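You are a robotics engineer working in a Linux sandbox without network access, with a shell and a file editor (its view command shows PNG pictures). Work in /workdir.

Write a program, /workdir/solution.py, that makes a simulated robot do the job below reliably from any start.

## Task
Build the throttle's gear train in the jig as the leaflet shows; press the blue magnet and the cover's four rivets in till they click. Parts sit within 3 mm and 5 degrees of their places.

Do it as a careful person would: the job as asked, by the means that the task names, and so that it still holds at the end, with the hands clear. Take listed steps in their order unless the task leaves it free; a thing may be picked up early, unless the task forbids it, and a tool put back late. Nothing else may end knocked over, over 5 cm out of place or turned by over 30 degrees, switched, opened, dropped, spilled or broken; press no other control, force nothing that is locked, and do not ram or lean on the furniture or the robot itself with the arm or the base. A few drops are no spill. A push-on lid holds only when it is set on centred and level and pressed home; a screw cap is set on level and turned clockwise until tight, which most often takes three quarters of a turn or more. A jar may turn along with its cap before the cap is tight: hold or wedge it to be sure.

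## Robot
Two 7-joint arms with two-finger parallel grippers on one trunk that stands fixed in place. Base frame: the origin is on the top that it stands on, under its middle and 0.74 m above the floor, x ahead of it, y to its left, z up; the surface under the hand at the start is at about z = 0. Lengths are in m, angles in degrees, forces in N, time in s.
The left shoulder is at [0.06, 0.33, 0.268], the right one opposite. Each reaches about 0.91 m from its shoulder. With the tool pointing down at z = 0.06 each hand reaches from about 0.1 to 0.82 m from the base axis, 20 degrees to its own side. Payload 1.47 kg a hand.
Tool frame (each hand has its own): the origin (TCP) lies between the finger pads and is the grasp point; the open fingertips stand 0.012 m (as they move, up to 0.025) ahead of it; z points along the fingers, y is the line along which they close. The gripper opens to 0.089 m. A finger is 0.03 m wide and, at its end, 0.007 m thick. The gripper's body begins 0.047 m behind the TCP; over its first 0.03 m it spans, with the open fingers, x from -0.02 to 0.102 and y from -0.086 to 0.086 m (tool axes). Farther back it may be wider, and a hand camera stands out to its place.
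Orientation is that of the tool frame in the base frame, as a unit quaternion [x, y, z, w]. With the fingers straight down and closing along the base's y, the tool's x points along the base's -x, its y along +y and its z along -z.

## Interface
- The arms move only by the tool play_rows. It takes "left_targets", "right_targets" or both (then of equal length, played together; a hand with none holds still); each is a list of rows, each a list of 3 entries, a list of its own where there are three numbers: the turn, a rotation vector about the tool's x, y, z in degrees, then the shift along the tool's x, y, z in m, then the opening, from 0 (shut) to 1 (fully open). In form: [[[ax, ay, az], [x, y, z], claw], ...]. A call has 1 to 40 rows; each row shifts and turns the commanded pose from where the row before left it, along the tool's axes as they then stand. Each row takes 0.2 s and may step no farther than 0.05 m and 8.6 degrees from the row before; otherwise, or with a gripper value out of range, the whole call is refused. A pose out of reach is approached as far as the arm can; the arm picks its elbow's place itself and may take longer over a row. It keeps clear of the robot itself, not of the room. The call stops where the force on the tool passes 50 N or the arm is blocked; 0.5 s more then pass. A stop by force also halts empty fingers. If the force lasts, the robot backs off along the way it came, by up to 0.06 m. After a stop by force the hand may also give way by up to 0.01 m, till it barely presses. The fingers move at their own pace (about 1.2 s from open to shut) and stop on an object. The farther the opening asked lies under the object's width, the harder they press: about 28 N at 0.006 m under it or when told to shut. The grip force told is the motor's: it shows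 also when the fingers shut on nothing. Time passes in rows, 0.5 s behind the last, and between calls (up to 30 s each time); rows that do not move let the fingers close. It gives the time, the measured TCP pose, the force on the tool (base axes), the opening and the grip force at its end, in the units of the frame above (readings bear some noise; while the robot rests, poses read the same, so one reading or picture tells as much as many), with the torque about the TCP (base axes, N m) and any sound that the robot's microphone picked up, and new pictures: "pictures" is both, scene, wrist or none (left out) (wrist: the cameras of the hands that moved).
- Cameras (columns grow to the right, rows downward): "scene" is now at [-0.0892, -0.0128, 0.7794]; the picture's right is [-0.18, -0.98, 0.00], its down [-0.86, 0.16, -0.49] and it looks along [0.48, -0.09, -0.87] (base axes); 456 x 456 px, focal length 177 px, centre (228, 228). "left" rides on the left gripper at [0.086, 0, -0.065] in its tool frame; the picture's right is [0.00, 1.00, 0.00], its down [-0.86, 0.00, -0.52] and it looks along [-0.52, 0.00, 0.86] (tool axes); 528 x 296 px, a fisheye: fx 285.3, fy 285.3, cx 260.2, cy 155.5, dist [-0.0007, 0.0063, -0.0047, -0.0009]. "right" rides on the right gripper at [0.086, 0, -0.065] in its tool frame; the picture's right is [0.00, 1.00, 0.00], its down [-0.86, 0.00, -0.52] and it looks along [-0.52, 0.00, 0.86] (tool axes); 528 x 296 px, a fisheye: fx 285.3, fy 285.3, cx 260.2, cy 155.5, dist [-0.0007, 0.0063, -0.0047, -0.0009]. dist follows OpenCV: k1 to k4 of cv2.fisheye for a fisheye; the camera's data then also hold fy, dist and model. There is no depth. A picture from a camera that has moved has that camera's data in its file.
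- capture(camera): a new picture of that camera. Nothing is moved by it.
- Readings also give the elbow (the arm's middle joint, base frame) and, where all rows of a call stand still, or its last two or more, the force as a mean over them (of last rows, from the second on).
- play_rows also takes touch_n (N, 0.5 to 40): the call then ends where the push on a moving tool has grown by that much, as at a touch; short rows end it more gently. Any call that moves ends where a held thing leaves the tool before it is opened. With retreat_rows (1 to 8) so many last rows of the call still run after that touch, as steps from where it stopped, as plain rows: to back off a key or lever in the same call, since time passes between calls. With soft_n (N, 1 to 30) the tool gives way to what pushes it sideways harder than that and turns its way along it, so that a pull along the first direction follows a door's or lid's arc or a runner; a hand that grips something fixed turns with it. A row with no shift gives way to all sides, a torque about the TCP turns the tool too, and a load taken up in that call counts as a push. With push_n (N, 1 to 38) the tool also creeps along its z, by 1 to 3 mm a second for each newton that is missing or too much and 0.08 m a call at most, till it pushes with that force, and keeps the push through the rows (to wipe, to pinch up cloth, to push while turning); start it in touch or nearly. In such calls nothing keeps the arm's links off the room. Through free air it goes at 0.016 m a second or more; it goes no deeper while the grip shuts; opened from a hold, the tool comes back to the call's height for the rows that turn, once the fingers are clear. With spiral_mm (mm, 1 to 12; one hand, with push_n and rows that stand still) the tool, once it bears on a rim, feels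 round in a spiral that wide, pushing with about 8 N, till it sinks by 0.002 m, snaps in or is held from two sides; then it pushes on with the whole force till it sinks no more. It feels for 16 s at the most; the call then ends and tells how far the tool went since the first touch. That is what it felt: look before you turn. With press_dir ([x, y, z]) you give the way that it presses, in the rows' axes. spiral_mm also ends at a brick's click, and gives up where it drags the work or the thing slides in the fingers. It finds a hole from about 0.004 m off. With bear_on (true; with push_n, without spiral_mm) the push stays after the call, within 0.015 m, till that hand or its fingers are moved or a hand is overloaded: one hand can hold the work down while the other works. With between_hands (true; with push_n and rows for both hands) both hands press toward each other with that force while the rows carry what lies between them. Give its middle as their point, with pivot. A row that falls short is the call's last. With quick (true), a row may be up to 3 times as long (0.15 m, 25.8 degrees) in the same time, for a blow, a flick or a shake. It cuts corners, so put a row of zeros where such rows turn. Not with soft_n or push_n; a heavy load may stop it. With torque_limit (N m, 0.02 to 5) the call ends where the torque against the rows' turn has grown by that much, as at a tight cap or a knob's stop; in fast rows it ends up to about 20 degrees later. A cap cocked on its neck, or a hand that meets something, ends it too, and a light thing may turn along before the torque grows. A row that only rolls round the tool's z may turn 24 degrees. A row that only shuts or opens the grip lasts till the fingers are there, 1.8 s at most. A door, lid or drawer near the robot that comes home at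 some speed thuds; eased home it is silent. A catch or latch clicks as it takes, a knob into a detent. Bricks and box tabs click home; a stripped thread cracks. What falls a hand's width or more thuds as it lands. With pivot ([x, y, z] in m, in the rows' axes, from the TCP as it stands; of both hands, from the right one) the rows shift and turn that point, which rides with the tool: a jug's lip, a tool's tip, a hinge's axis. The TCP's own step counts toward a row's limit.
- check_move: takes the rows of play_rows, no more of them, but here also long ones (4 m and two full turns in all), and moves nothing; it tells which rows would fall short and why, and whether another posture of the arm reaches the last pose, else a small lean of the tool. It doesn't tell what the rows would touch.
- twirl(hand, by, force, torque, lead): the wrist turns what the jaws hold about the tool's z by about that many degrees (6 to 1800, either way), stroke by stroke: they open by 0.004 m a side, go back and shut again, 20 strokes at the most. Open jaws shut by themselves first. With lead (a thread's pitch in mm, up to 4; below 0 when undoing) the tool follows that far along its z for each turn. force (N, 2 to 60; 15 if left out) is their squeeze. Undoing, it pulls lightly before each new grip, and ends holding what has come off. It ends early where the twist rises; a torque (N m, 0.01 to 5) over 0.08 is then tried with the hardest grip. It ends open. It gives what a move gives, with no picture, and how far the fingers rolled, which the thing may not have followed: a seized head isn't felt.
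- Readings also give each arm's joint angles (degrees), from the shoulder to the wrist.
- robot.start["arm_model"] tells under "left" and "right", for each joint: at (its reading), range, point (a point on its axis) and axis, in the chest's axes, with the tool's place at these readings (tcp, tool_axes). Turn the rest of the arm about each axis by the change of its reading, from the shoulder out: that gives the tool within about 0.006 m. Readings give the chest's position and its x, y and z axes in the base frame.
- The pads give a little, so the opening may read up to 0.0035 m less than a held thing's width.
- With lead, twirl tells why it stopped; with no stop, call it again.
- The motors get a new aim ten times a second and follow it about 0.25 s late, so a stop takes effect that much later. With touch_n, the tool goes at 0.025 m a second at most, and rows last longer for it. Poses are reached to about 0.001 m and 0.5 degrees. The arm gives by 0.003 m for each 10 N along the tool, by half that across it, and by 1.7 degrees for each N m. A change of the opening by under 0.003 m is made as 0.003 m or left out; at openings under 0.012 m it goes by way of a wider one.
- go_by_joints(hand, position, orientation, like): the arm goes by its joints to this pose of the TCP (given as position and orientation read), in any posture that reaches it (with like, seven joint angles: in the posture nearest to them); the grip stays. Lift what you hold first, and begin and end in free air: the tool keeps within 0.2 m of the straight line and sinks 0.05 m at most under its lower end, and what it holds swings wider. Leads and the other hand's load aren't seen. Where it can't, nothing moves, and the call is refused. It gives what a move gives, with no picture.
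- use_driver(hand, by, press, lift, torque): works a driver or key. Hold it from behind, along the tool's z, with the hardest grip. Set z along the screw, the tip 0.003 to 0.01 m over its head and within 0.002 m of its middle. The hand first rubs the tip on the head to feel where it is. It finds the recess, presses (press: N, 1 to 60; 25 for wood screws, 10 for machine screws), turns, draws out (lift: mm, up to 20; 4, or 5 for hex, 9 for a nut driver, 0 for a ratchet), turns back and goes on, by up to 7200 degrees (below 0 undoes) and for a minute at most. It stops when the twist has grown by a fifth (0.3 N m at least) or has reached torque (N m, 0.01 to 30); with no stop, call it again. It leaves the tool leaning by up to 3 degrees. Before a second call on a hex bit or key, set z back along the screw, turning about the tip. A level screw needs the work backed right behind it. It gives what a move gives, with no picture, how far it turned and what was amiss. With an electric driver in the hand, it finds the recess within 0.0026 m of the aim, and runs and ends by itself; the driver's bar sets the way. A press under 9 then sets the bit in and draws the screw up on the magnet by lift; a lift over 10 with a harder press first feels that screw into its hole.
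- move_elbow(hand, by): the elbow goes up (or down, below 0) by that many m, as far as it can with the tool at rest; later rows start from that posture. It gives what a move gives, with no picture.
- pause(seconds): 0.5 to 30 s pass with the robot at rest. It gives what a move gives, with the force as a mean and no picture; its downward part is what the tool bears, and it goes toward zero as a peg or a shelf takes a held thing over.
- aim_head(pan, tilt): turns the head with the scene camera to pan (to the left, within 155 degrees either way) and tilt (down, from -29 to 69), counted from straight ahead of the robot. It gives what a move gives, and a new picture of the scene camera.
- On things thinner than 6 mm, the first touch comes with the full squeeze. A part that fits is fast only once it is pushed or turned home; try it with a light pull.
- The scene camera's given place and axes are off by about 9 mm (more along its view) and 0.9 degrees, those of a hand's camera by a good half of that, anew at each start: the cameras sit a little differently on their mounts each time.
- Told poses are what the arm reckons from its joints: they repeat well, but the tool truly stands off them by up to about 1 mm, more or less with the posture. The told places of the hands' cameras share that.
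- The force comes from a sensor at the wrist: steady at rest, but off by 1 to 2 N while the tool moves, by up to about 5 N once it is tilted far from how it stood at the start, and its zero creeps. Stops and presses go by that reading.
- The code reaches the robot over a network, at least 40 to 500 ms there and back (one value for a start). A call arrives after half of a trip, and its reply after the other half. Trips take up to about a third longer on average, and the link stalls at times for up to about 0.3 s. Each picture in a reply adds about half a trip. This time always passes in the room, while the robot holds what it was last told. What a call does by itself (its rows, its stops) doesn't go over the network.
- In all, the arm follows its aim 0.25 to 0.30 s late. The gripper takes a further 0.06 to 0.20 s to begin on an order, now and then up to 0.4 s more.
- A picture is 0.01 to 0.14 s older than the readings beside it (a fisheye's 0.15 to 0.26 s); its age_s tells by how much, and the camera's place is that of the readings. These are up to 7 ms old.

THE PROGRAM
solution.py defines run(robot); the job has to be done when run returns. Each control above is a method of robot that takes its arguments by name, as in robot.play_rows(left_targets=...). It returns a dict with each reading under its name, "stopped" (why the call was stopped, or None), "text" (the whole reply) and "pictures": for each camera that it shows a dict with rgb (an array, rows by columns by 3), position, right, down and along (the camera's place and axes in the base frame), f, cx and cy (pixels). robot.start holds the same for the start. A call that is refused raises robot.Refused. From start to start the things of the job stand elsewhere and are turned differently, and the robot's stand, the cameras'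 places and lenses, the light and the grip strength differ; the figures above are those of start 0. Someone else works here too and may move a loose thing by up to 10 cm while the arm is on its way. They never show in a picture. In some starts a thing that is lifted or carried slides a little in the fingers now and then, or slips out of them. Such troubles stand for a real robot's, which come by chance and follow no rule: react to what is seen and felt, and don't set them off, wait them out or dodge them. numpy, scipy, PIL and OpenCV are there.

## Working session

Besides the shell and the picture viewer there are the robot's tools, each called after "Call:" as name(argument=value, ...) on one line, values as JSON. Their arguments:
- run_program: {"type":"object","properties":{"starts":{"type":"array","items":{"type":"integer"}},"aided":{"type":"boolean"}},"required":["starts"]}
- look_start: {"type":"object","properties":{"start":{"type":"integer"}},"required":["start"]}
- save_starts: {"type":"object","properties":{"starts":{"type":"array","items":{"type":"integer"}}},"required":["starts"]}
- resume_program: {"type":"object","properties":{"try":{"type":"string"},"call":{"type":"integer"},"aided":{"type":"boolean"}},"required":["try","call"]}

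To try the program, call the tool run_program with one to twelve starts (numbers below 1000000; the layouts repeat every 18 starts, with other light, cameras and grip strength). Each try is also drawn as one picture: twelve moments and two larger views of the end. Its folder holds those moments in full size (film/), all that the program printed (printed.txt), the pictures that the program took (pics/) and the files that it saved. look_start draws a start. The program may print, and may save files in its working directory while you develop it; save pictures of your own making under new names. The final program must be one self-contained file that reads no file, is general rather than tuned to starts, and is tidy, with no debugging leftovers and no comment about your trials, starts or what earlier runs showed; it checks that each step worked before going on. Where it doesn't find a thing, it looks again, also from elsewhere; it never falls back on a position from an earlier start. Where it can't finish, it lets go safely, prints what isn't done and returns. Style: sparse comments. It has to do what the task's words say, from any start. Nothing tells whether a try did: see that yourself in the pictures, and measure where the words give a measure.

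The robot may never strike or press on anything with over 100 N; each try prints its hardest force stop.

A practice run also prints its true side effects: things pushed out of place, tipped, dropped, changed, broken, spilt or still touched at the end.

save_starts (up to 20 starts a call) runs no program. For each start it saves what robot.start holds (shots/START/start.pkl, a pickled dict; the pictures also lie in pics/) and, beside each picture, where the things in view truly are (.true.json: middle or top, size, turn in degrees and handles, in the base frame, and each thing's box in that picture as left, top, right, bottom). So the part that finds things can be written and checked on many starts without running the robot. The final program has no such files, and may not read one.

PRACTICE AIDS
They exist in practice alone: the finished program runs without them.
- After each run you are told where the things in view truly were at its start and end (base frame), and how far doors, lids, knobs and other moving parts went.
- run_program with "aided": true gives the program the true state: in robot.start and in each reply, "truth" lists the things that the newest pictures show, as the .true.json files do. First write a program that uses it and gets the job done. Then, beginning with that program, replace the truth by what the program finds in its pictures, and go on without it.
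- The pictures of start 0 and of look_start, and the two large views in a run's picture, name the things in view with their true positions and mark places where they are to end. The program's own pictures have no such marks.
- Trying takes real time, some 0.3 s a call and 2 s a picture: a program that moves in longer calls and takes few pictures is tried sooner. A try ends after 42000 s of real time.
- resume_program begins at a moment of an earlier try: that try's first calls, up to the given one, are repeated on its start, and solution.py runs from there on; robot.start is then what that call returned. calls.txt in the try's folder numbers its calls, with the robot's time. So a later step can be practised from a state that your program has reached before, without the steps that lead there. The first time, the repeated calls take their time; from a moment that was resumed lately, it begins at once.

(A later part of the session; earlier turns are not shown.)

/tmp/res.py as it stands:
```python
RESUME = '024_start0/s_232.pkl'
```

```bash
cd /workdir && cat src/h_handling.py; cat dev.sh build.sh devlog.py devtruth.py devstate.py sm.py
```

```text
# ---------------------------------------------------------------- taking and putting

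def see_racked(axle, view, near, reach):
    """Finds the dark gap between the axle and its holder; a hole that is dark all through is empty."""
    out = ring((0, 0, 0), 1, 32)[1]
    front = out[out @ unit((view.eye - near) * [1, 1, 0]) > -0.2]
    spots = plane_grid(flat(*near[:2], z=HOLDER_TOP * MM), reach, reach, 0.25 * MM).reshape(-1, 1, 3)
    inner, gap, outer = (view.sample(view.light, spots + front * r * MM).mean(1) for r in (1.2, 3.4, 5.2))
    score = 0.3 * inner + 0.7 * outer - gap
    k = score.argmax()
    note('racked', round(score[k], 2), round(inner[k] - outer[k], 2), versus(CELL[0], axle, flat(*spots[k, 0, :2], z=AXLE_STAND[2])))
    if score[k] > 0.12 and inner[k] > outer[k] - 0.9:
        axle.pose, axle.racked = flat(*spots[k, 0, :2], z=AXLE_STAND[2]), True
    elif axle.racked:
        axle.lose(near)


def inspect(cell, part):
    """Measures a loose part from close by and from two sides."""
    for _ in range(3):
        if part.name == 'axle' and (part.racked or part.missing):
            stand = cell.jig @ AXLE_STAND
            see_racked(part, cell.look_at(stand + UP * 0.014, 0.17, (31, 22, 40), without=[part]), stand, 0.011)
        find_lost(cell, part)
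        if part.racked:
            return
        spot, away = part.pose @ part.middle, 0.17 if part.profile else 0.22
        views = [cell.look_at(spot, away, (0, 20, 35), without=[part])]
        views.append(cell.look_at(spot, away, (40, 25, 52, 10), avoid=[views[0].eye], without=[part]))
        solids, floor = cell.solids([part]), part.lowest(part.pose)
        score, pose = locate(part, views, spot, solids, floor=floor * (distance(cell.supports(), spot[None])[0] < 0.03 and floor > 8 * MM))
        sightings = [Sighting(view, part, pose, solids) for view in views]
        score = min([score] + [likeness([s], pose) for s in sightings if s.share > 0.4])
        note('inspect', part.name, round(score, 2), versus(cell, part, pose))
        if score > 0.55:
            part.pose = levelled(pose) if part.profile else pose
            review(cell, views[-1])
            if not any(other.missing and not other.sought for other in cell.parts) and not part.missing:
                return
        else:
            part.lose(spot)
            part.decoys += (spot,)
    raise Trouble(f'the {part.name} could not be measured')


def holds(arm):
    return arm.held is not None and abs(arm.width - arm.held.width) < 2.8 * MM


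def check_hold(arm):
    if not holds(arm):
        raise Trouble(f'the {arm.held.name} is not between the fingers')


def see_held(cell, arm, view):
    """Measures how far the part has slid between the pads, along a way that was down and that the camera can see."""
    part, grasp = arm.held, arm.held.grasp
    sight = unit(grasp @ part.middle - CAMERA.p)
    way = min(unit(np.array([part.down, view.tool.R.T @ -UP]) * [1, 0, 1]), key=lambda way: abs(way @ sight))
    sightings = [Sighting(view, part, view.tool @ grasp, cell.solids(), 0.016)]

    def vary(slide):
        return view.tool @ grasp.moved(way * slide * MM)

    start = max((0, 3, 6, 10), key=lambda slide: likeness(sightings, vary(slide)) - 0.003 * slide)
    pose = fit(sightings, lambda x: vary(start + x[0]), [3])
    new, score = view.tool.inv() @ pose, likeness(sightings, pose)
    note('held', view.name, part.name, round(score, 2), round(sightings[0].share, 2), np.round((new.p - grasp.p) / MM, 1), round(abs(way @ sight), 2), 'TRUE', slid(cell, arm))
    if part.name != 'axle' and score > 0.7 and abs(way @ sight) < 0.85 and norm(new.p - grasp.p) > 1.8 * MM:
        part.grasp = new


def steep(view, point):
    """Tells whether the camera looks down enough to judge how far along the bench the point is."""
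    return angle(view.eye - point, UP) < 57


def see_loose(cell, part, view):
    """Checks that the part still lies where it was measured, and measures it anew from the hand's posture."""
    sighting, rough = Sighting(view, part, part.pose, cell.solids([part]), 0.012), part.pose
    middle = rough @ part.middle
    pose = fit([sighting], lambda x: nudged(part, rough, *x), [1.5, 1.5, 1])
    score, shift = likeness([sighting], pose), pose @ part.middle - middle
    note('hover', part.name, round(score, 2), round(sighting.share, 2), np.round(shift / MM, 2), versus(cell, part, pose), steep(view, middle))
    if sighting.share < 0.3:
        return
    if score < 0.5:
        part.lose(middle)
        raise Trouble(f'the {part.name} is no longer where it was')
    if not steep(view, middle):
        ahead = unit((middle - view.eye) * [1, 1, 0])
        pose = rough.moved(shift - ahead * (shift @ ahead) * (abs(shift @ ahead) < 0.012))
    if score > 0.75 or norm(pose.p - rough.p) > 6 * MM:
        part.pose = pose
    if norm(part.pose @ part.middle - middle) > 6 * MM:
        raise Trouble(f'the {part.name} has moved')


def lift(cell, arm, straight):
    """Lifts what the hand has taken, aslant where something is in the way above."""
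    start, side = arm.aim, np.zeros(3)
    if not straight:
        sides = np.vstack([side, ring(side, 0.045, 12)[0]])
        q, strain = arm.chain.solve([start.moved(side + UP * HOVER) for side in sides], [arm.joints] * len(sides), 16)
        scores = 0.02 * (np.isfinite(strain) & (cell.arm_room(arm, q) > 0)) + 2 * MM * ~sides.any(1)
        for k, side in enumerate(sides):
            room = cell.tool_room(arm, [start.moved(shift) for shift in np.linspace(UP * 0.01, side + UP * HOVER, 6)[1:]])
            scores[k] += 2 * min(room.min(), 4 * MM) + min(room[-1], 8 * MM)
        side = sides[scores.argmax()]
    if side.any():
        note('aslant', np.round(side / MM))
        arm.line(start.moved(UP * 0.01), 0.005)
    arm.line(start.moved(side + UP * HOVER), 0.01)


def take(cell, part, plan):
    arm, grip, pick = plan.pick.arm, plan.grip, plan.pick
    part.failures += ((arm.hand, grip.name),)
    if abs(arm.width - pick.opening) > 2 * MM:
        arm.grip(pick.opening)
    cell.travel(arm, pick.posture)
    if part.racked:
        see_racked(part, cell.look(arm), part.pose.p, 0.005)
        if part.missing:
            raise Trouble('the axle is no longer in its holder')
    else:
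        see_loose(cell, part, cell.look(arm))
    source = part.pose @ flat(0, 0, plan.spin)
    tool = source @ grip.tool
    arm.settle(tool.moved(pick.way * 0.035), MM)
    if arm.line(tool, 0.004, touch_n=6)['stopped']:
        raise Trouble('the fingers met something')
    arm.settle(tool, 0.9 * MM if grip.width > 0.01 else 0.4 * MM, 2)
    arm.grip(max(0.0, grip.width - 8 * MM))
    grasp = arm.pose.inv() @ source
    part.grasp = Pose(grasp.p * [1, 0, 1] + grip.tool.inv().p * [0, 1, 0], grip.tool.R.T)
    arm.held, part.pose, part.width, part.down = part, None, grip.width, tool.R.T @ -UP
    check_hold(arm)
    see_gripped(cell, arm)
    lift(cell, arm, part.racked)
    part.racked = False
    check_hold(arm)
    part.failures = part.failures[:-1]


def see_gripped(cell, arm):
    """Measures where along the pads the part lies; one that is far off is left where it is."""
    part, view = arm.held, cell.look(arm)
    believed = view.tool @ part.grasp
    along = unit(np.cross(view.tool.R[:, 1], UP))
    sightings = [Sighting(view, part, believed, cell.solids(), 0.018)]
    start = max(range(-15, 16, 3), key=lambda x: likeness(sightings, believed.moved(along * x * MM)) - 0.003 * abs(x))
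    pose = fit(sightings, lambda x: believed.moved(along * (start + x[0]) * MM), [30])
    off, score = (pose.p - believed.p) @ along, likeness(sightings, pose)
    note('gripped', view.name, part.name, round(score, 2), round(sightings[0].share, 2), np.round(view.tool.R.T @ along * off / MM, 1), 'TRUE', slid(cell, arm))
    if part.name != 'axle' and score > 0.7 and abs(off) > 2.5 * MM and steep(view, believed @ part.middle):
        part.grasp = view.tool.inv() @ pose
        if abs(off) > 5 * MM:
            let_go(arm, wider(part.width, 4), HOVER)
            raise Trouble(f'the {part.name} was not gripped as meant')


def see_jig(cell, arm, view):
    """The jig's pose as this picture has it, which cancels the arm's own error in this posture."""
    fitted = [part for part in cell.parts if part.fitted]
    screens = [solid for part in fitted for solid in part.prisms()]
    screens += placed(view.tool, [(frame, size + mm(2, 2, 2, 0)) for frame, size in finger_prisms(view.width)])
    if arm.held:
        screens += placed(view.tool @ arm.held.grasp, arm.held.shape)
    holes = JIG_HOLES[:6 - min(len(fitted), 2)]

    def vary(x):
        return arm.jig @ flat(x[0] * MM, x[1] * MM, x[3], x[2] * MM)

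    def residuals(x):
        return np.r_[((view.project(vary(x) @ points) - uv) * normal).sum(1) * 0.6, x / [2, 2, 0.7, 0.4]]

    x = np.zeros(4)
    for reach in (5, 2):
        points, uv, normal = hole_edges(view, vary(x), holes, reach, lambda p: ~hidden(screens, view.eye, p))
        if len(points) < 20:
            return arm.jig
        x = least_squares(residuals, x, loss='soft_l1', f_scale=0.3).x
    note('jig', len(points), np.round(x, 2), round(float(np.median(np.abs(residuals(x)))) / 0.6, 2))
    return vary(x)


def seats(cell, part, jig):
    """The poses in which the part may be let go in the jig, and the height of the way down to them."""
    spots, entry, release, _ = SEATS[part.name]
    taken = [other.seat for other in cell.parts if other.name == part.name and other.fitted]
    return ([(jig @ Pose(mm(*spot, release)) @ flat(0, 0, spin), 0) for spot in spots if spot not in taken
             for spin in (SPINS if part.profile else [0])], (entry - release + 14) * MM)


def carry(cell, arm, targets, rise):
    """Brings the held part over the best of the targets; gives that target and the opening for letting go."""
    part = arm.held
    found = put_stations(cell, part, part.grasp.inv(), part.width, targets, rise, [arm], least=-1.5 * MM)
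    if not found:
        raise Trouble(f'the {part.name} cannot be put down in this grip')
    cell.travel(arm, found[0].posture)
    check_hold(arm)
    return targets[found[0].index][0], found[0].opening


def let_go(arm, opening, rise):
    part = arm.held
    part.pose, part.grasp, arm.held = arm.pose @ part.grasp, None, None
    arm.grip(opening)
    arm.line(arm.aim.moved(UP * rise), 0.01)


def insert(cell, arm):
    """Lowers the held part into its place in the jig, feeling for the way in where it bears on a rim."""
    part = arm.held
    spots, entry, release, home = SEATS[part.name]
    seat, opening = carry(cell, arm, *seats(cell, part, arm.jig))
    seat = arm.jig.inv() @ seat

    def tool_at(height):
        return jig @ seat.moved(mm(0, 0, height - release)) @ part.grasp.inv()

    def foot():
        return (jig.inv() @ (arm.pose @ part.grasp.p))[2] / MM

    for _ in range(2):
        view = cell.look(arm)
        jig = see_jig(cell, arm, view) if part.name != 'rivet' else arm.jig
        see_held(cell, arm, view)
        arm.settle(tool_at(entry + 12))
        if part.name != 'axle' and not arm.line(tool_at(entry + 4), 0.004, touch_n=4)['stopped']:
            arm.settle(tool_at(entry + 4))
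        clicks = cell.clicks
        arm.line(tool_at(release if release > home + 1 else home - 6), 0.0015, touch_n=4)
        note('down', part.name, np.round((jig.inv() @ (arm.pose @ part.grasp.p) - seat.p) / MM, 1))
        for _ in range(2):
            check_hold(arm)
            before = foot()
            if before > release + 2:
                arm.play([arm.row()] * 3, push_n=8, spiral_mm=5, press_dir=(arm.pose.R.T @ -UP).tolist())
                arm.aim = arm.pose
                note('spiral', part.name, np.round((jig.inv() @ (arm.pose @ part.grasp.p) - seat.p) / MM, 1))
            if entry - 5 > before > foot() - 1 > before - 2:
                break
        cell.look(arm); note('in', 'TRUE', slid(cell, arm))
        check_hold(arm)
        if foot() < max(release + 2.5, entry - 5):
            break
        arm.line(arm.aim.moved(UP * (entry + 14 - foot()) * MM), 0.005)
    else:
        raise Trouble(f'the {part.name} did not go in')
    let_go(arm, opening, HOVER)
    part.seat = min(spots, key=lambda spot: norm(mm(*spot) - seat.p[:2]))
    part.hand, part.clicked = arm.hand, cell.clicks > clicks
    part.pose, part.fitted = jig @ seat.moved(mm(0, 0, home - release)), True
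    see_seated(cell, part, cell.look(arm))


def see_seated(cell, part, view):
    """Checks in the picture that the part is down in its place."""
    home = part.pose
    sightings = [Sighting(view, part, home, cell.solids([part]), 0.014)]
    pose = fit(sightings, lambda x: home.moved(UP * x[0] * MM), [30])
    high, score = (pose.p - home.p)[2], likeness(sightings, pose)
    note('seated', part.name, round(score, 2), round(sightings[0].share, 2), round(high / MM, 1), truth_in_jig(cell, part.name))


def lay(cell, arm, targets):
    """Puts the held part down on the bench."""
    part = arm.held
    target, opening = carry(cell, arm, targets, HOVER)
    see_held(cell, arm, cell.look(arm))
    tool = target @ part.grasp.inv()
    arm.settle(tool.moved(UP * 0.015), MM)
    arm.line(tool.moved(-UP * 0.002), 0.002, touch_n=4)
    let_go(arm, opening, HOVER)


def roll_clear(cell, part):
    """Rolls a lying part away from what it lies against, under the shut fingertips."""
    if not part.profile or abs(part.pose.axis[2]) > 0.45:
        return False
    z0, z1, radius, _ = max(part.profile, key=lambda section: (section[2], section[1] - section[0]))
    centre, across = part.pose @ mm(0, 0, (z0 + z1) / 2), unit(np.cross(UP, part.pose.axis))
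    around = cell.solids([part]) + cell.bases()
    side = max(across, -across, key=lambda way: distance(around, centre + way * mm(5, 10, 20, 30)[:, None]).sum())
    corners = oblong(0, 0, tip_reach(0) / MM, 15, 6.5)
    tools, strokes, costs = [], [], []
    for yaw, half in ((0, 13), (90, 5), (180, 13), (270, 5)):
        for lean in range(-60, 61, 15):
            R = turn(side, lean) @ tool_axes(heading(side) + yaw)
            tips = corners @ R.T
            edge = tips[tips[:, 2] < tips[:, 2].min() + 1e-5].mean(0)
            for behind in (-8, -1, 2, 5):
                roll = min(behind + half, 14) * MM
                tool = Pose(centre + UP * radius * MM - side * behind * MM - edge, R)
                if roll > 3 * MM and cell.hand_room([tool.moved(2 * roll * side)], 0.0, [part])[0] > 2 * MM:
                    tools.append(tool)
                    strokes.append(2 * roll * side)
                    costs.append((lean / 50) ** 2 + (0.014 - roll) * 400)
    found = stations(cell, part, tools, costs, 0.0, [0.0], HOVER, cell.arms.values(), aslant=True)
    if not found:
        return False
    station = found[0]
    arm, tool, stroke = station.arm, station.tool, strokes[station.index]
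    note('roll', part.name, arm.hand, np.round(stroke / MM), np.round(tool.axis, 2))
    arm.grip(0)
    cell.travel(arm, station.posture)
    arm.settle(tool.moved(station.way * 0.012), MM)
    if arm.line(tool.moved(-station.way * 0.003), 0.0015, touch_n=3)['stopped']:
        arm.line(arm.aim.moved(stroke), 0.002, push_n=4, press_dir=(arm.pose.R.T @ -UP).tolist())
        part.pose = part.pose.moved(stroke / 2)
    arm.aim = arm.pose
    lift(cell, arm, False)
    return True


def press(cell, part):
    """Feels that the part stands in its place; a snap fit is pushed on, harder step by step till it clicks."""
    top = part.pose @ mm(0, 0, part.height) + cell.jig.R @ mm(np.sign(part.seat[0]), 0, 0)
    tools = [Pose(top + UP * (tip_reach(0) + MM), tool_axes(heading(cell.jig.R[:, 0]) + yaw)) for yaw in SPINS]
    found = stations(cell, part, tools, np.zeros(len(tools)), 0.0, [0.0], 0.04, cell.arms.values(), least=2.5 * MM)
    if not found:
        raise Trouble(f'the {part.name} cannot be reached to press it')
    station = min(found, key=lambda station: station.cost + (station.arm.hand != part.hand))
    arm, tool = station.arm, station.tool
    arm.grip(0)
    cell.travel(arm, station.posture)
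    arm.settle(tool.moved(UP * 0.018), MM)
    rest, clicks = arm.force, cell.clicks
    arm.line(tool.moved(-UP * 0.006), 0.0015, touch_n=4)
    high = (arm.pose.p - tool.p)[2] + MM
    note('press touch', np.round((arm.pose.p - tool.p) / MM + UP, 1))
    there = -3 * MM < high < 12 * MM
    for _ in range(20 if there and part.name in SNAPS else 0):
        push = arm.force - rest
        if cell.clicks > clicks or push[2] > (10 if part.clicked else 44) or norm(arm.force) > 46:
            break
        if arm.line(arm.aim.moved(MM * (push * [0.3, 0.3, 0] - 2.5 * UP)))['stopped']:
            break
    note('press end', np.round((arm.pose.p - tool.p) / MM + UP, 1), arm.force - rest, cell.clicks - clicks)
    arm.line(tool.moved(UP * 0.04), 0.01)
    cell.look(arm); note('pressed', truth_in_jig(cell, part.name))
    part.clicked |= cell.clicks > clicks
    if not there:
        part.lose(top)
        raise Trouble(f'the {part.name} is not standing in its place')
    if part.name in SNAPS and not part.clicked:
        raise Trouble(f'the {part.name} did not click')
#!/bin/bash
# dev.sh [run/s_NNN.pkl]: dev build, optionally resuming from a saved state
if [ -n "$1" ]; then echo "RESUME = '$1'" > /tmp/res.py; ./build.sh devlog.py devtruth.py devstate.py /tmp/res.py devresume.py; else ./build.sh devlog.py devtruth.py devstate.py; fi
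#!/bin/bash
cd /workdir; (for f in src/*.py; do cat $f; echo; echo; done; [ -n "$1" ] && cat "$@") | python3 -c "import sys;print(sys.stdin.read().rstrip())" > solution.py; python3 -m py_compile solution.py
import pickle, sys, time
_log = open('log.txt', 'w')
_call = Arm.call
_N = [0]; _T0 = time.time()
_print = print
def print(*a):
    _print(*a); _print(f'#', *a, file=_log, flush=True)
def note(*a):
    _print(f'#', *a, file=_log, flush=True)
def _r(v, n=1): return np.round(np.array(v, float), n).tolist()
def _logged(self, control, **kw):
    t0 = time.process_time()
    try: rep = _call(self, control, **kw)
    except Exception as e:
        _print('REFUSED', control, e, kw.get('like'), file=_log, flush=True); raise
    _N[0] += 1
    who = sys._getframe(1); names = []
    while who and len(names) < 4:
        if who.f_code.co_name not in ('play', '_look', '_logged'): names.append(who.f_code.co_name)
        who = who.f_back
    opts = {k: (_r(v, 2) if k == 'press_dir' else v) for k, v in kw.items() if k not in ('hand', 'position', 'orientation', 'camera', 'like') and not k.endswith('targets')}
    rows = kw.get(self.hand + '_targets')
    extra = [l for l in rep['text'].split('\n') if not l.startswith(('stops so far', 't:', 'left_', 'right_', 'chest', 'head pan', 'pictures', 'left joints', 'right joints'))]
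    _print(_N[0], f"t{self.readings['t']} c{t0:.0f} r{time.time()-_T0:.0f}", self.hand[0], '<'.join(names), len(rows) if rows else '', opts or '', 'p', _r(self.pose.p*1e3), 'F', _r(self.force), 'w', round(self.width*1e3, 1), 'g', rep.get(self.hand+'_grip_force'), ('J' + str(np.round(self.joints).astype(int))) if control == 'go_by_joints' else '', ' | '.join(extra).replace('the force on the tool changed by as much as was asked; the commanded pose now lies on the row\'s line, as far along as the tool got', 'TOUCH'), file=_log, flush=True)
    if control == 'go_by_joints' and np.abs(self.joints - kw['like']).max() > 8: note('OTHER POSTURE', np.round(kw['like']), np.round(self.joints))
    return rep
Arm.call = _logged
_look0 = Arm.look
def _look(self):
    view = _look0(self)
    f = sys._getframe(1)
    while f.f_code.co_name in ('look', 'look_at'): f = f.f_back
    who = f.f_code.co_name
    view.name = f'v_{_N[0]:03d}_{who}'
    pickle.dump(dict(rgb=view.rgb, focal=view.focal, centre=view.centre, dist=view.dist, told=(view.told.p, view.told.R), tool=(view.tool.p, view.tool.R), width=view.width, mount=view.mount.copy(), hand=self.hand, truth=self.readings.get('truth')), open(view.name + '.pkl', 'wb'))
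    return view
Arm.look = _look
_seen = {}
def print(*a):
    key = ' '.join(map(str, a)); _seen[key] = _seen.get(key, 0) + 1
    if _seen[key] <= 2: _print(*a)
    _print(f'#', *a, file=_log, flush=True)
TRUE_NAMES = {'drive motor': 'motor', 'idler axle': 'axle', 'coil spring': 'spring', 'throttle gear': 'gear', 'idler gear': 'idler', 'gear cover': 'cover', 'magnet rotor': 'magnet', 'push rivet': 'rivet'}
def true_pose(t):
    c = np.array(t['centre']); n = TRUE_NAMES.get(t['name'])
    if n is None: return flat(c[0], c[1], t['yaw'] + 90)
    if n == 'cover': return flat(c[0], c[1], t['yaw'] + 90, c[2] - 0.0345) @ flat(0, -0.0253)
    h = PROFILES[n][-1][1] * MM
    return Pose(c, turn(UP, t['yaw']) @ turn([0, 1, 0], t['tilt'])) @ Pose([0, 0, -h / 2])
CELL = [None]
_cinit = Cell.__init__
def _cell_init(self, robot): _cinit(self, robot); CELL[0] = self
Cell.__init__ = _cell_init
_TR = {}
def versus(cell, part, pose):
    c = pose @ (part.middle if part.profile else mm(0, 25.3, 34.5))
    T = [t for t in cell.readings.get('truth') or [] if TRUE_NAMES.get(t['name']) == part.name]
    if not T: return f'at {np.round(c / MM, 1)} tilt {angle(pose.axis, UP):.0f}'
    t = min(T, key=lambda t: norm(np.array(t['centre']) - c))
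    return f"err {np.round((c - t['centre']) / MM, 1)} tilt {angle(pose.axis, UP):.0f}/{t['tilt']} yaw {heading(pose.axis if abs(pose.axis[2]) < 0.99 else pose.R[:, 0]):.0f}/{t['yaw']}"
def truth_in_jig(cell, name):
    return [(np.round(cell.jig.inv() @ np.array(t['centre']) / MM, 1).tolist(), t['tilt'], t['yaw']) for t in cell.readings.get('truth') or [] if TRUE_NAMES.get(t['name']) == name]
def _enc(o):
    if isinstance(o, Pose): return ('Pose', o.p, o.R)
    if isinstance(o, (list, tuple)): return type(o)(_enc(v) for v in o)
    if isinstance(o, dict): return {k: _enc(v) for k, v in o.items()}
    return o
def _dec(o):
    if isinstance(o, tuple) and len(o) == 3 and isinstance(o[0], str) and o[0] == 'Pose': return Pose(o[1], o[2])
    if isinstance(o, (list, tuple)): return type(o)(_dec(v) for v in o)
    if isinstance(o, dict): return {k: _dec(v) for k, v in o.items()}
    return o
_KEYS = ('pose', 'grasp', 'fitted', 'failures', 'racked', 'last_seen', 'dropped', 'clicked', 'hand', 'seat', 'width', 'down', 'sought', 'decoys', 'relaid')
def save_state(cell, label):
    d = dict(jig=cell.jig, fixtures=cell.fixtures, arms={h: dict(mount=a.mount, jig=a.jig, aim=a.aim, opening=a.opening, parking=a.parking, held=cell.parts.index(a.held) if a.held else None) for h, a in cell.arms.items()},
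             parts=[(p.name, {k: getattr(p, k) for k in _KEYS if hasattr(p, k)}) for p in cell.parts], n=_N[0])
    pickle.dump(_enc(d), open(f's_{_N[0]:03d}.pkl', 'wb')); note('STATE', _N[0], label)
def load_state(robot, path):
    d = _dec(pickle.load(open(path, 'rb'))); cell = Cell(robot); cell.jig, cell.fixtures = d['jig'], d['fixtures']; _N[0] = d['n']
    for name, attrs in d['parts']:
        p = Cover() if name == 'cover' else Part(name); p.__dict__.update(attrs); cell.parts.append(p)
    for h, a in d['arms'].items():
        cell.arms[h].__dict__.update(a); cell.arms[h].held = None if a['held'] is None else cell.parts[a['held']]
    return cell
def slid(cell, arm):
    """truth against the believed grasp, in tool axes"""
    part = arm.held; pose = arm.pose @ part.grasp
    c = pose @ (part.middle if part.profile else mm(0, 25.3, 34.5))
    T = [t for t in cell.readings.get('truth') or [] if TRUE_NAMES.get(t['name']) == part.name]
    if not T: return None
    t = min(T, key=lambda t: norm(np.array(t['centre']) - c))
    return f"{np.round(arm.pose.R.T @ (t['centre'] - c) / MM, 1)} tilt {t['tilt']}/{angle(pose.axis, UP):.0f}"
# sm.py run : the notable lines of a run's logs
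import sys, glob, re
for d in sorted(glob.glob(f'/workdir/runs/{sys.argv[1]}*'), key=lambda d:int(d.split('start')[1])):
    print('==', d.split('/')[-1]); n=''; last=None; rep=0
    for l in open(d+'/log.txt'):
        l=l.rstrip(); show=False
        if not l.startswith('#'):
            if l.startswith('REFUSED'): continue
            n=l.split()[0]
            if 'thud' in l or 'passed 50' in l or 'blocked' in l: l=l[:60]+' ... '+l[l.find(' g '):][:150]; show=True
        else:
            w=l.split()[1]
            nums=lambda s:[float(x) for x in re.findall(r'-?\d+\.?\d*', s)]
            if w=='racked': show='-v' in sys.argv or 'err' not in l or max(map(abs,nums(l.split('err')[1])[:2]))>2.5
            elif w in ('held','in','gripped'):
                t=l.split('TRUE')[1]; v=nums(t)
                show=len(v)<5 or max(map(abs,v[:3]))>2.2 or abs(v[3]-v[4])>3.5 or (w!='in' and max(map(abs,nums(l.split('[')[1].split(']')[0])))>2.2)
            elif w in ('inspect','hover'):
                if 'err' in l:
                    v=nums(l.split('err')[1]); show=max(map(abs,v[:3]))>2.5 or abs(v[3]-v[4])>5 or float(l.split()[3])<0.6
                else: show=True
            elif w=='seated' or w=='pressed': show='-v' in sys.argv
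            elif w=='press': show='-v' in sys.argv
            elif w in ('STATE','jig','down','spiral','plan'): show='-v' in sys.argv
            else: show=True
        if show:
            if l==last: rep+=1; continue
            if rep: print(f'     (x{rep+1})'); rep=0
            print(n, l[:170]); last=l
    print('   end', n)
```

```bash
cd /workdir && ls runs | tail -30; ls runs/024_start7/s_*; cat devresume.py; ./dev.sh runs/024_start7/s_358.pkl; cat /tmp/res.py; tail -20 solution.py
```

```text
018_start6
019_start6
020_start6
021_start6
022_start0
022_start1
022_start2
022_start3
022_start4
022_start5
023_start10
023_start11
023_start12
023_start13
023_start14
023_start15
023_start16
023_start17
023_start18
023_start7
023_start8
023_start9
024_start0
024_start11
024_start14
024_start16
024_start7
024_start8
025_start0
026_start6
runs/024_start7/s_043.pkl
runs/024_start7/s_065.pkl
runs/024_start7/s_095.pkl
runs/024_start7/s_117.pkl
runs/024_start7/s_141.pkl
runs/024_start7/s_180.pkl
runs/024_start7/s_203.pkl
runs/024_start7/s_213.pkl
runs/024_start7/s_234.pkl
runs/024_start7/s_269.pkl
runs/024_start7/s_290.pkl
runs/024_start7/s_322.pkl
runs/024_start7/s_358.pkl
runs/024_start7/s_390.pkl
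runs/024_start7/s_422.pkl
runs/024_start7/s_453.pkl
runs/024_start7/s_486.pkl
runs/024_start7/s_518.pkl
runs/024_start7/s_549.pkl
def run(robot):
    cell = load_state(robot, '/workdir/runs/' + RESUME)
    done = [p.name for p in cell.parts if p.fitted]
    for name in ORDER[len(done):]:
        fit_part(cell, name)
    for arm in cell.arms.values():
        cell.park(arm)
RESUME = 'runs/024_start7/s_358.pkl'
        p = Cover() if name == 'cover' else Part(name); p.__dict__.update(attrs); cell.parts.append(p)
    for h, a in d['arms'].items():
        cell.arms[h].__dict__.update(a); cell.arms[h].held = None if a['held'] is None else cell.parts[a['held']]
    return cell
def slid(cell, arm):
    """truth against the believed grasp, in tool axes"""
    part = arm.held; pose = arm.pose @ part.grasp
    c = pose @ (part.middle if part.profile else mm(0, 25.3, 34.5))
    T = [t for t in cell.readings.get('truth') or [] if TRUE_NAMES.get(t['name']) == part.name]
    if not T: return None
    t = min(T, key=lambda t: norm(np.array(t['centre']) - c))
    return f"{np.round(arm.pose.R.T @ (t['centre'] - c) / MM, 1)} tilt {t['tilt']}/{angle(pose.axis, UP):.0f}"
RESUME = 'runs/024_start7/s_358.pkl'
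def run(robot):
    cell = load_state(robot, '/workdir/runs/' + RESUME)
    done = [p.name for p in cell.parts if p.fitted]
    for name in ORDER[len(done):]:
        fit_part(cell, name)
    for arm in cell.arms.values():
        cell.park(arm)
```

```bash
cd /workdir && ./dev.sh 024_start7/s_358.pkl; cat /tmp/res.py
```

```text
RESUME = '024_start7/s_358.pkl'
```

Call:
resume_program(try="024_start7", call=358, aided=true)

```text
start 7: the program crashed; ended at 1266 s after 77 calls; force stops 0; side effects: none; picture: runs/027_start7/film.png
truly, at the start (base frame, m): drive motor middle [0.37, 0.241, 0.032], turned 112.0 degrees; idler axle middle [0.3, 0.295, 0.029], turned -90.0 degrees; coil spring middle [0.172, 0.094, 0.006], turned 149.0 degrees; throttle gear middle [0.078, 0.209, 0.008], turned -13.0 degrees; idler gear middle [0.188, 0.01, 0.014], turned -167.0 degrees; gear cover middle [0.383, -0.376, 0.035], turned -87.0 degrees; magnet rotor middle [0.114, -0.048, 0.007], turned 162.0 degrees; push rivet middle [0.187, -0.038, 0.007], turned 155.0 degrees; push rivet middle [0.348, -0.133, 0.007], turned 19.0 degrees; push rivet middle [0.343, -0.194, 0.007], turned -35.0 degrees; push rivet middle [0.422, -0.116, 0.007], turned 64.0 degrees; gear train leaflet middle [0.562, -0.029, 0.133], turned -90.0 degrees
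truly, at the end (base frame, m): gear cover middle [0.26, -0.027, 0.113], turned -90.0 degrees; push rivet middle [0.187, -0.038, 0.007], turned 155.0 degrees; push rivet middle [0.303, 0.009, 0.102], turned 7.0 degrees; push rivet middle [0.312, -0.053, 0.102], turned 45.0 degrees; push rivet middle [0.21, 0.15, 0.007], turned -89.0 degrees; gear train leaflet middle [0.562, -0.029, 0.133], turned -90.0 degrees
rivet: no grip was found for the rivet
rivet: no grip was found for the rivet
Traceback (most recent call last):
  File "solution.py", line 2118, in run
    fit_part(cell, name)
    ~~~~~~~~^^^^^^^^^^^^
  File "solution.py", line 2006, in fit_part
    raise Trouble(f'the {name} is not in its place')
<run_path>.Trouble: the rivet is not in its place
```

```bash
cd /workdir && cut -c1-220 runs/027_start7/log.txt | head -120
```

```text
# STATE 358 rivet
359 t780.3 c2 r616 l swing_to<follow<travel<look_at   p [186.2, -23.0, 242.1] F [0.4, 0.1, 0.2] w 18.9 g 0.0 J[ 16 -46  42 148  49  60 -59] 
360 t782.0 c2 r617 l swing_to<follow<travel<look_at   p [185.9, -23.0, 152.0] F [0.4, 0.4, 0.1] w 18.9 g 0.1 J[ 28 -30  43 157  52  36 -60] 
361 t782.0 c2 r618 l look<look<look_at<inspect   p [185.9, -23.0, 152.0] F [0.4, 0.4, 0.1] w 18.9 g None  taken
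362 t784.5 c2 r620 l swing_to<follow<park<travel   p [185.7, -23.0, 177.2] F [0.4, 0.2, -0.1] w 18.9 g 0.0 J[ 28 -34  40 156  49  41 -58] 
363 t787.5 c2 r622 l swing_to<follow<park<travel   p [391.9, 248.0, 268.5] F [0.1, 0.1, 0.1] w 18.9 g 0.0 J[-14 -37  18 144  23  65 -28] 
364 t789.7 c2 r623 l swing_to<follow<park<travel   p [194.8, 562.9, 348.6] F [0.2, 0.1, 0.1] w 18.9 g 0.1 J[-58 -41  -1 132  -1  89   1] 
365 t792.7 c3 r626 r swing_to<follow<travel<look_at   p [348.4, -298.2, 343.6] F [0.1, 0.4, 0.1] w 0.0 g 22.7 J[-18 -41  19 131   8  86 -49] 
366 t795.0 c3 r628 r swing_to<follow<travel<look_at   p [174.1, -30.7, 306.1] F [0.2, 0.2, 0.4] w 0.0 g 22.5 J[  19  -43   41  131   17   83 -100] 
367 t797.0 c3 r629 r swing_to<follow<travel<look_at   p [174.6, -30.9, 86.9] F [0.6, 0.4, 0.4] w 0.0 g 22.5 J[ 30 -17  45 156   6  38 -80] 
368 t797.0 c3 r630 r look<look<look_at<inspect   p [174.6, -30.9, 86.9] F [0.6, 0.4, 0.4] w 0.0 g None  taken
# inspect rivet 0.96 err [-0.2 -0.2 -0. ] tilt 90/90 yaw -115/155.0
# rivet: no grip was found for the rivet
369 t829.7 c43 r689 r line<recover<fit_part<run 5  p [174.2, -30.7, 131.3] F [0.5, 0.3, 0.2] w 0.0 g 22.7  
# STATE 369 rivet
370 t832.8 c44 r692 r swing_to<follow<travel<look_at   p [200.3, -46.0, 151.9] F [0.4, -0.3, 0.1] w 0.0 g 23.2 J[  51  -22    1  153   26   55 -115] 
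371 t832.8 c44 r693 r look<look<look_at<inspect   p [200.3, -46.0, 151.9] F [0.4, -0.3, 0.1] w 0.0 g None  taken
372 t836.0 c44 r695 r swing_to<follow<travel<look_at   p [174.5, -30.5, 131.8] F [0.2, 0.5, 0.0] w 0.0 g 22.7 J[ 36 -25  39 154   9  48 -84] 
373 t837.4 c44 r696 r swing_to<follow<travel<look_at   p [174.4, -30.8, 86.6] F [0.1, 0.4, 0.5] w 0.0 g 22.5 J[ 32 -17  44 156   4  39 -79] 
374 t837.4 c44 r696 r look<look<look_at<inspect   p [174.4, -30.8, 86.6] F [0.1, 0.4, 0.5] w 0.0 g None  taken
# inspect rivet 0.98 err [-0.2 -0.4 -0. ] tilt 90/90 yaw -114/155.0
# rivet: no grip was found for the rivet
375 t870.0 c83 r755 r line<recover<fit_part<run 5  p [173.8, -31.3, 131.4] F [0.3, 0.0, -0.1] w 0.0 g 21.9  
# STATE 375 rivet
376 t872.4 c83 r758 r swing_to<follow<travel<look_at   p [199.8, -46.1, 151.9] F [0.3, 0.3, -0.4] w 0.0 g 23.3 J[  51  -22    0  152   26   56 -115] 
377 t872.4 c83 r759 r look<look<look_at<inspect   p [199.8, -46.1, 151.9] F [0.3, 0.3, -0.4] w 0.0 g None  taken
378 t875.4 c84 r761 r swing_to<follow<travel<look_at   p [174.0, -30.6, 131.4] F [0.8, 0.2, 0.2] w 0.0 g 23.1 J[ 36 -25  39 154   9  48 -84] 
379 t876.8 c84 r762 r swing_to<follow<travel<look_at   p [174.6, -31.5, 86.1] F [0.1, 0.3, 0.3] w 0.0 g 22.6 J[ 32 -17  44 156   4  38 -79] 
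380 t876.8 c84 r763 r look<look<look_at<inspect   p [174.6, -31.5, 86.1] F [0.1, 0.3, 0.3] w 0.0 g None  taken
# inspect rivet 0.97 err [-0.3 -0.5 -0. ] tilt 90/90 yaw -115/155.0
# rivet: no grip was found for the rivet
381 t909.6 c122 r821 r line<recover<fit_part<run 5  p [174.1, -31.5, 131.6] F [0.5, 0.1, -0.1] w 0.0 g 22.9  
# STATE 381 rivet
382 t912.0 c123 r823 r swing_to<follow<travel<look_at   p [199.5, -45.9, 151.4] F [0.4, 0.2, -0.4] w 0.0 g 22.4 J[  51  -22    1  153   26   55 -115] 
383 t912.0 c123 r824 r look<look<look_at<inspect   p [199.5, -45.9, 151.4] F [0.4, 0.2, -0.4] w 0.0 g None  taken
384 t915.3 c123 r826 r swing_to<follow<travel<look_at   p [174.6, -30.9, 132.0] F [0.5, -0.1, 0.0] w 0.0 g 22.5 J[ 35 -25  39 153   9  48 -84] 
385 t916.6 c123 r827 r swing_to<follow<travel<look_at   p [174.2, -32.1, 85.8] F [0.6, 0.2, 0.1] w 0.0 g 22.4 J[ 32 -17  43 157   4  38 -80] 
386 t916.6 c123 r828 r look<look<look_at<inspect   p [174.2, -32.1, 85.8] F [0.6, 0.2, 0.1] w 0.0 g None  taken
# inspect rivet 0.98 err [-0.4 -0.7 -0. ] tilt 90/90 yaw -115/155.0
# rivet: no grip was found for the rivet
387 t949.3 c162 r887 r line<recover<fit_part<run 5  p [173.8, -31.3, 131.7] F [0.8, 0.2, -0.2] w 0.0 g 22.5  
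# STATE 387 rivet
388 t951.6 c163 r890 r swing_to<follow<travel<look_at   p [199.7, -46.7, 152.0] F [0.1, 0.1, -0.3] w 0.0 g 22.5 J[  50  -22    1  153   26   55 -115] 
389 t951.6 c163 r891 r look<look<look_at<inspect   p [199.7, -46.7, 152.0] F [0.1, 0.1, -0.3] w 0.0 g None  taken
390 t954.7 c163 r893 r swing_to<follow<travel<look_at   p [174.2, -31.0, 131.7] F [0.7, 0.5, 0.0] w 0.0 g 22.8 J[ 36 -25  39 154   9  48 -84] 
391 t956.1 c163 r894 r swing_to<follow<travel<look_at   p [173.8, -31.9, 86.4] F [0.4, 0.2, -0.2] w 0.0 g 22.3 J[ 32 -17  43 156   5  38 -79] 
392 t956.1 c163 r895 r look<look<look_at<inspect   p [173.8, -31.9, 86.4] F [0.4, 0.2, -0.2] w 0.0 g None  taken
# inspect rivet 0.98 err [-0.5 -0.5 -0. ] tilt 90/90 yaw -115/155.0
# rivet: no grip was found for the rivet
393 t988.8 c201 r950 r line<recover<fit_part<run 5  p [173.9, -30.8, 131.9] F [0.8, 0.0, -0.3] w 0.0 g 22.8  
# STATE 393 rivet
394 t991.2 c201 r952 r swing_to<follow<travel<look_at   p [199.4, -46.4, 152.0] F [0.1, 0.5, -0.5] w 0.0 g 22.3 J[  50  -22    1  153   26   55 -115] 
395 t991.2 c201 r953 r look<look<look_at<inspect   p [199.4, -46.4, 152.0] F [0.1, 0.5, -0.5] w 0.0 g None  taken
396 t994.2 c202 r955 r swing_to<follow<travel<look_at   p [174.4, -30.6, 131.6] F [1.0, 0.1, -0.2] w 0.0 g 23.0 J[ 35 -25  39 153   9  48 -84] 
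397 t995.6 c202 r956 r swing_to<follow<travel<look_at   p [173.9, -31.9, 86.1] F [0.2, -0.1, -0.2] w 0.0 g 22.7 J[ 32 -17  43 157   5  38 -80] 
398 t995.6 c202 r957 r look<look<look_at<inspect   p [173.9, -31.9, 86.1] F [0.2, -0.1, -0.2] w 0.0 g None  taken
# inspect rivet 0.98 err [-0.3 -0.5 -0. ] tilt 90/90 yaw -115/155.0
# rivet: no grip was found for the rivet
399 t1028.3 c240 r1017 r line<recover<fit_part<run 5  p [173.5, -30.8, 131.7] F [0.4, -0.1, -0.5] w 0.0 g 22.9  
# STATE 399 rivet
400 t1030.7 c240 r1019 r swing_to<follow<travel<look_at   p [199.6, -45.6, 151.5] F [0.7, 0.2, -0.1] w 0.0 g 22.8 J[  50  -22    1  153   26   55 -115] 
401 t1030.7 c240 r1020 r look<look<look_at<inspect   p [199.6, -45.6, 151.5] F [0.7, 0.2, -0.1] w 0.0 g None  taken
402 t1033.8 c241 r1022 r swing_to<follow<travel<look_at   p [174.4, -30.8, 131.4] F [0.6, -0.1, 0.1] w 0.0 g 22.7 J[ 35 -25  40 153   9  48 -84] 
403 t1035.3 c241 r1023 r swing_to<follow<travel<look_at   p [174.0, -32.0, 86.5] F [0.0, -0.1, 0.0] w 0.0 g 22.3 J[ 32 -17  44 157   5  38 -80] 
404 t1035.3 c241 r1024 r look<look<look_at<inspect   p [174.0, -32.0, 86.5] F [0.0, -0.1, 0.0] w 0.0 g None  taken
# inspect rivet 0.98 err [-0.2 -0.5 -0. ] tilt 90/90 yaw -115/155.0
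# rivet: no grip was found for the rivet
405 t1068.0 c279 r1084 r line<recover<fit_part<run 5  p [173.8, -31.0, 131.6] F [0.3, -0.1, -0.4] w 0.0 g 22.5  
# STATE 405 rivet
406 t1070.4 c279 r1087 r swing_to<follow<travel<look_at   p [199.9, -46.1, 152.1] F [-0.2, 0.6, -0.3] w 0.0 g 22.5 J[  50  -22    1  153   26   55 -115] 
407 t1070.4 c279 r1088 r look<look<look_at<inspect   p [199.9, -46.1, 152.1] F [-0.2, 0.6, -0.3] w 0.0 g None  taken
408 t1073.6 c280 r1090 r swing_to<follow<travel<look_at   p [174.2, -30.8, 132.3] F [0.2, 0.1, 0.0] w 0.0 g 23.2 J[ 35 -25  39 153   9  48 -85] 
409 t1075.0 c280 r1091 r swing_to<follow<travel<look_at   p [173.9, -31.3, 86.3] F [0.1, 0.2, 0.1] w 0.0 g 22.7 J[ 32 -17  44 156   4  39 -79] 
410 t1075.0 c280 r1092 r look<look<look_at<inspect   p [173.9, -31.3, 86.3] F [0.1, 0.2, 0.1] w 0.0 g None  taken
# inspect rivet 0.98 err [-0.3 -0.5 -0. ] tilt 90/90 yaw -114/155.0
# rivet: no grip was found for the rivet
411 t1107.6 c319 r1150 r line<recover<fit_part<run 5  p [173.8, -31.1, 131.7] F [0.0, 0.2, -0.1] w 0.0 g 22.8  
# STATE 411 rivet
412 t1110.0 c319 r1152 r swing_to<follow<travel<look_at   p [199.7, -46.4, 151.6] F [-0.1, 0.3, -0.4] w 0.0 g 22.9 J[  51  -22    1  153   26   55 -115] 
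413 t1110.0 c319 r1153 r look<look<look_at<inspect   p [199.7, -46.4, 151.6] F [-0.1, 0.3, -0.4] w 0.0 g None  taken
414 t1113.0 c320 r1156 r swing_to<follow<travel<look_at   p [174.4, -31.2, 132.0] F [0.4, 0.0, -0.1] w 0.0 g 22.6 J[ 35 -25  39 154   9  48 -84] 
415 t1114.4 c320 r1157 r swing_to<follow<travel<look_at   p [174.4, -31.3, 86.2] F [0.4, 0.1, -0.2] w 0.0 g 22.7 J[ 32 -17  44 156   4  38 -80] 
416 t1114.4 c320 r1158 r look<look<look_at<inspect   p [174.4, -31.3, 86.2] F [0.4, 0.1, -0.2] w 0.0 g None  taken
# inspect rivet 0.98 err [-0.3 -0.5 -0. ] tilt 90/90 yaw -115/155.0
# rivet: no grip was found for the rivet
417 t1147.1 c362 r1221 r line<recover<fit_part<run 5  p [173.6, -31.2, 132.0] F [0.1, 0.2, 0.0] w 0.0 g 22.2  
# STATE 417 rivet
418 t1149.5 c362 r1223 r swing_to<follow<travel<look_at   p [199.7, -46.1, 152.0] F [-0.1, 0.4, 0.0] w 0.0 g 23.0 J[  51  -22    0  153   26   55 -115] 
419 t1149.5 c362 r1224 r look<look<look_at<inspect   p [199.7, -46.1, 152.0] F [-0.1, 0.4, 0.0] w 0.0 g None  taken
420 t1152.5 c363 r1226 r swing_to<follow<travel<look_at   p [174.8, -30.4, 132.3] F [0.6, 0.0, -0.2] w 0.0 g 23.4 J[ 35 -25  39 153   9  48 -84] 
421 t1154.0 c363 r1227 r swing_to<follow<travel<look_at   p [173.6, -31.8, 86.2] F [0.5, 0.4, 0.4] w 0.0 g 22.4 J[ 32 -17  44 157   5  38 -80] 
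422 t1154.0 c363 r1228 r look<look<look_at<inspect   p [173.6, -31.8, 86.2] F [0.5, 0.4, 0.4] w 0.0 g None  taken
# inspect rivet 0.98 err [-0.4 -0.6 -0. ] tilt 90/90 yaw -115/155.0
# rivet: no grip was found for the rivet
423 t1186.6 c403 r1289 r line<recover<fit_part<run 5  p [174.0, -31.0, 131.6] F [0.7, 0.0, -0.1] w 0.0 g 22.7  
# STATE 423 rivet
424 t1189.0 c403 r1291 r swing_to<follow<travel<look_at   p [199.7, -45.8, 152.0] F [0.4, 0.2, -0.3] w 0.0 g 23.3 J[  51  -22    1  153   26   55 -115] 
425 t1189.0 c403 r1292 r look<look<look_at<inspect   p [199.7, -45.8, 152.0] F [0.4, 0.2, -0.3] w 0.0 g None  taken
426 t1192.0 c404 r1295 r swing_to<follow<travel<look_at   p [174.6, -31.0, 132.5] F [0.6, 0.1, -0.4] w 0.0 g 22.6 J[ 36 -25  39 154   9  48 -84] 
427 t1193.4 c404 r1296 r swing_to<follow<travel<look_at   p [173.9, -31.6, 86.3] F [0.1, -0.3, 0.0] w 0.0 g 23.1 J[ 32 -17  44 156   4  38 -79] 
428 t1193.4 c404 r1297 r look<look<look_at<inspect   p [173.9, -31.6, 86.3] F [0.1, -0.3, 0.0] w 0.0 g None  taken
# inspect rivet 0.97 err [-0.4 -0.5 -0. ] tilt 90/90 yaw -115/155.0
# rivet: no grip was found for the rivet
429 t1226.0 c443 r1358 r line<recover<fit_part<run 5  p [173.9, -30.9, 131.9] F [0.7, 0.4, -0.6] w 0.0 g 22.5  
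# STATE 429 rivet
430 t1228.3 c444 r1360 r swing_to<follow<travel<look_at   p [199.2, -45.9, 151.6] F [-0.3, 0.1, 0.0] w 0.0 g 22.9 J[  51  -22    1  153   26   55 -115] 
431 t1228.3 c444 r1361 r look<look<look_at<inspect   p [199.2, -45.9, 151.6] F [-0.3, 0.1, 0.0] w 0.0 g None  taken
432 t1231.4 c444 r1363 r swing_to<follow<travel<look_at   p [174.2, -31.0, 132.4] F [0.3, -0.2, 0.3] w 0.0 g 22.8 J[ 35 -25  39 154   9  48 -85] 
433 t1232.8 c444 r1365 r swing_to<follow<travel<look_at   p [174.2, -31.3, 86.3] F [0.8, 0.0, -0.2] w 0.0 g 22.7 J[ 32 -17  44 156   4  38 -79] 
434 t1232.8 c444 r1366 r look<look<look_at<inspect   p [174.2, -31.3, 86.3] F [0.8, 0.0, -0.2] w 0.0 g None  taken
# inspect rivet 0.98 err [-0.2 -0.4 -0. ] tilt 90/90 yaw -115/155.0
# rivet: no grip was found for the rivet
435 t1265.5 c483 r1428 r line<recover<fit_part<run 5  p [173.6, -31.5, 131.9] F [0.3, 0.0, 0.1] w 0.0 g 22.9  
```

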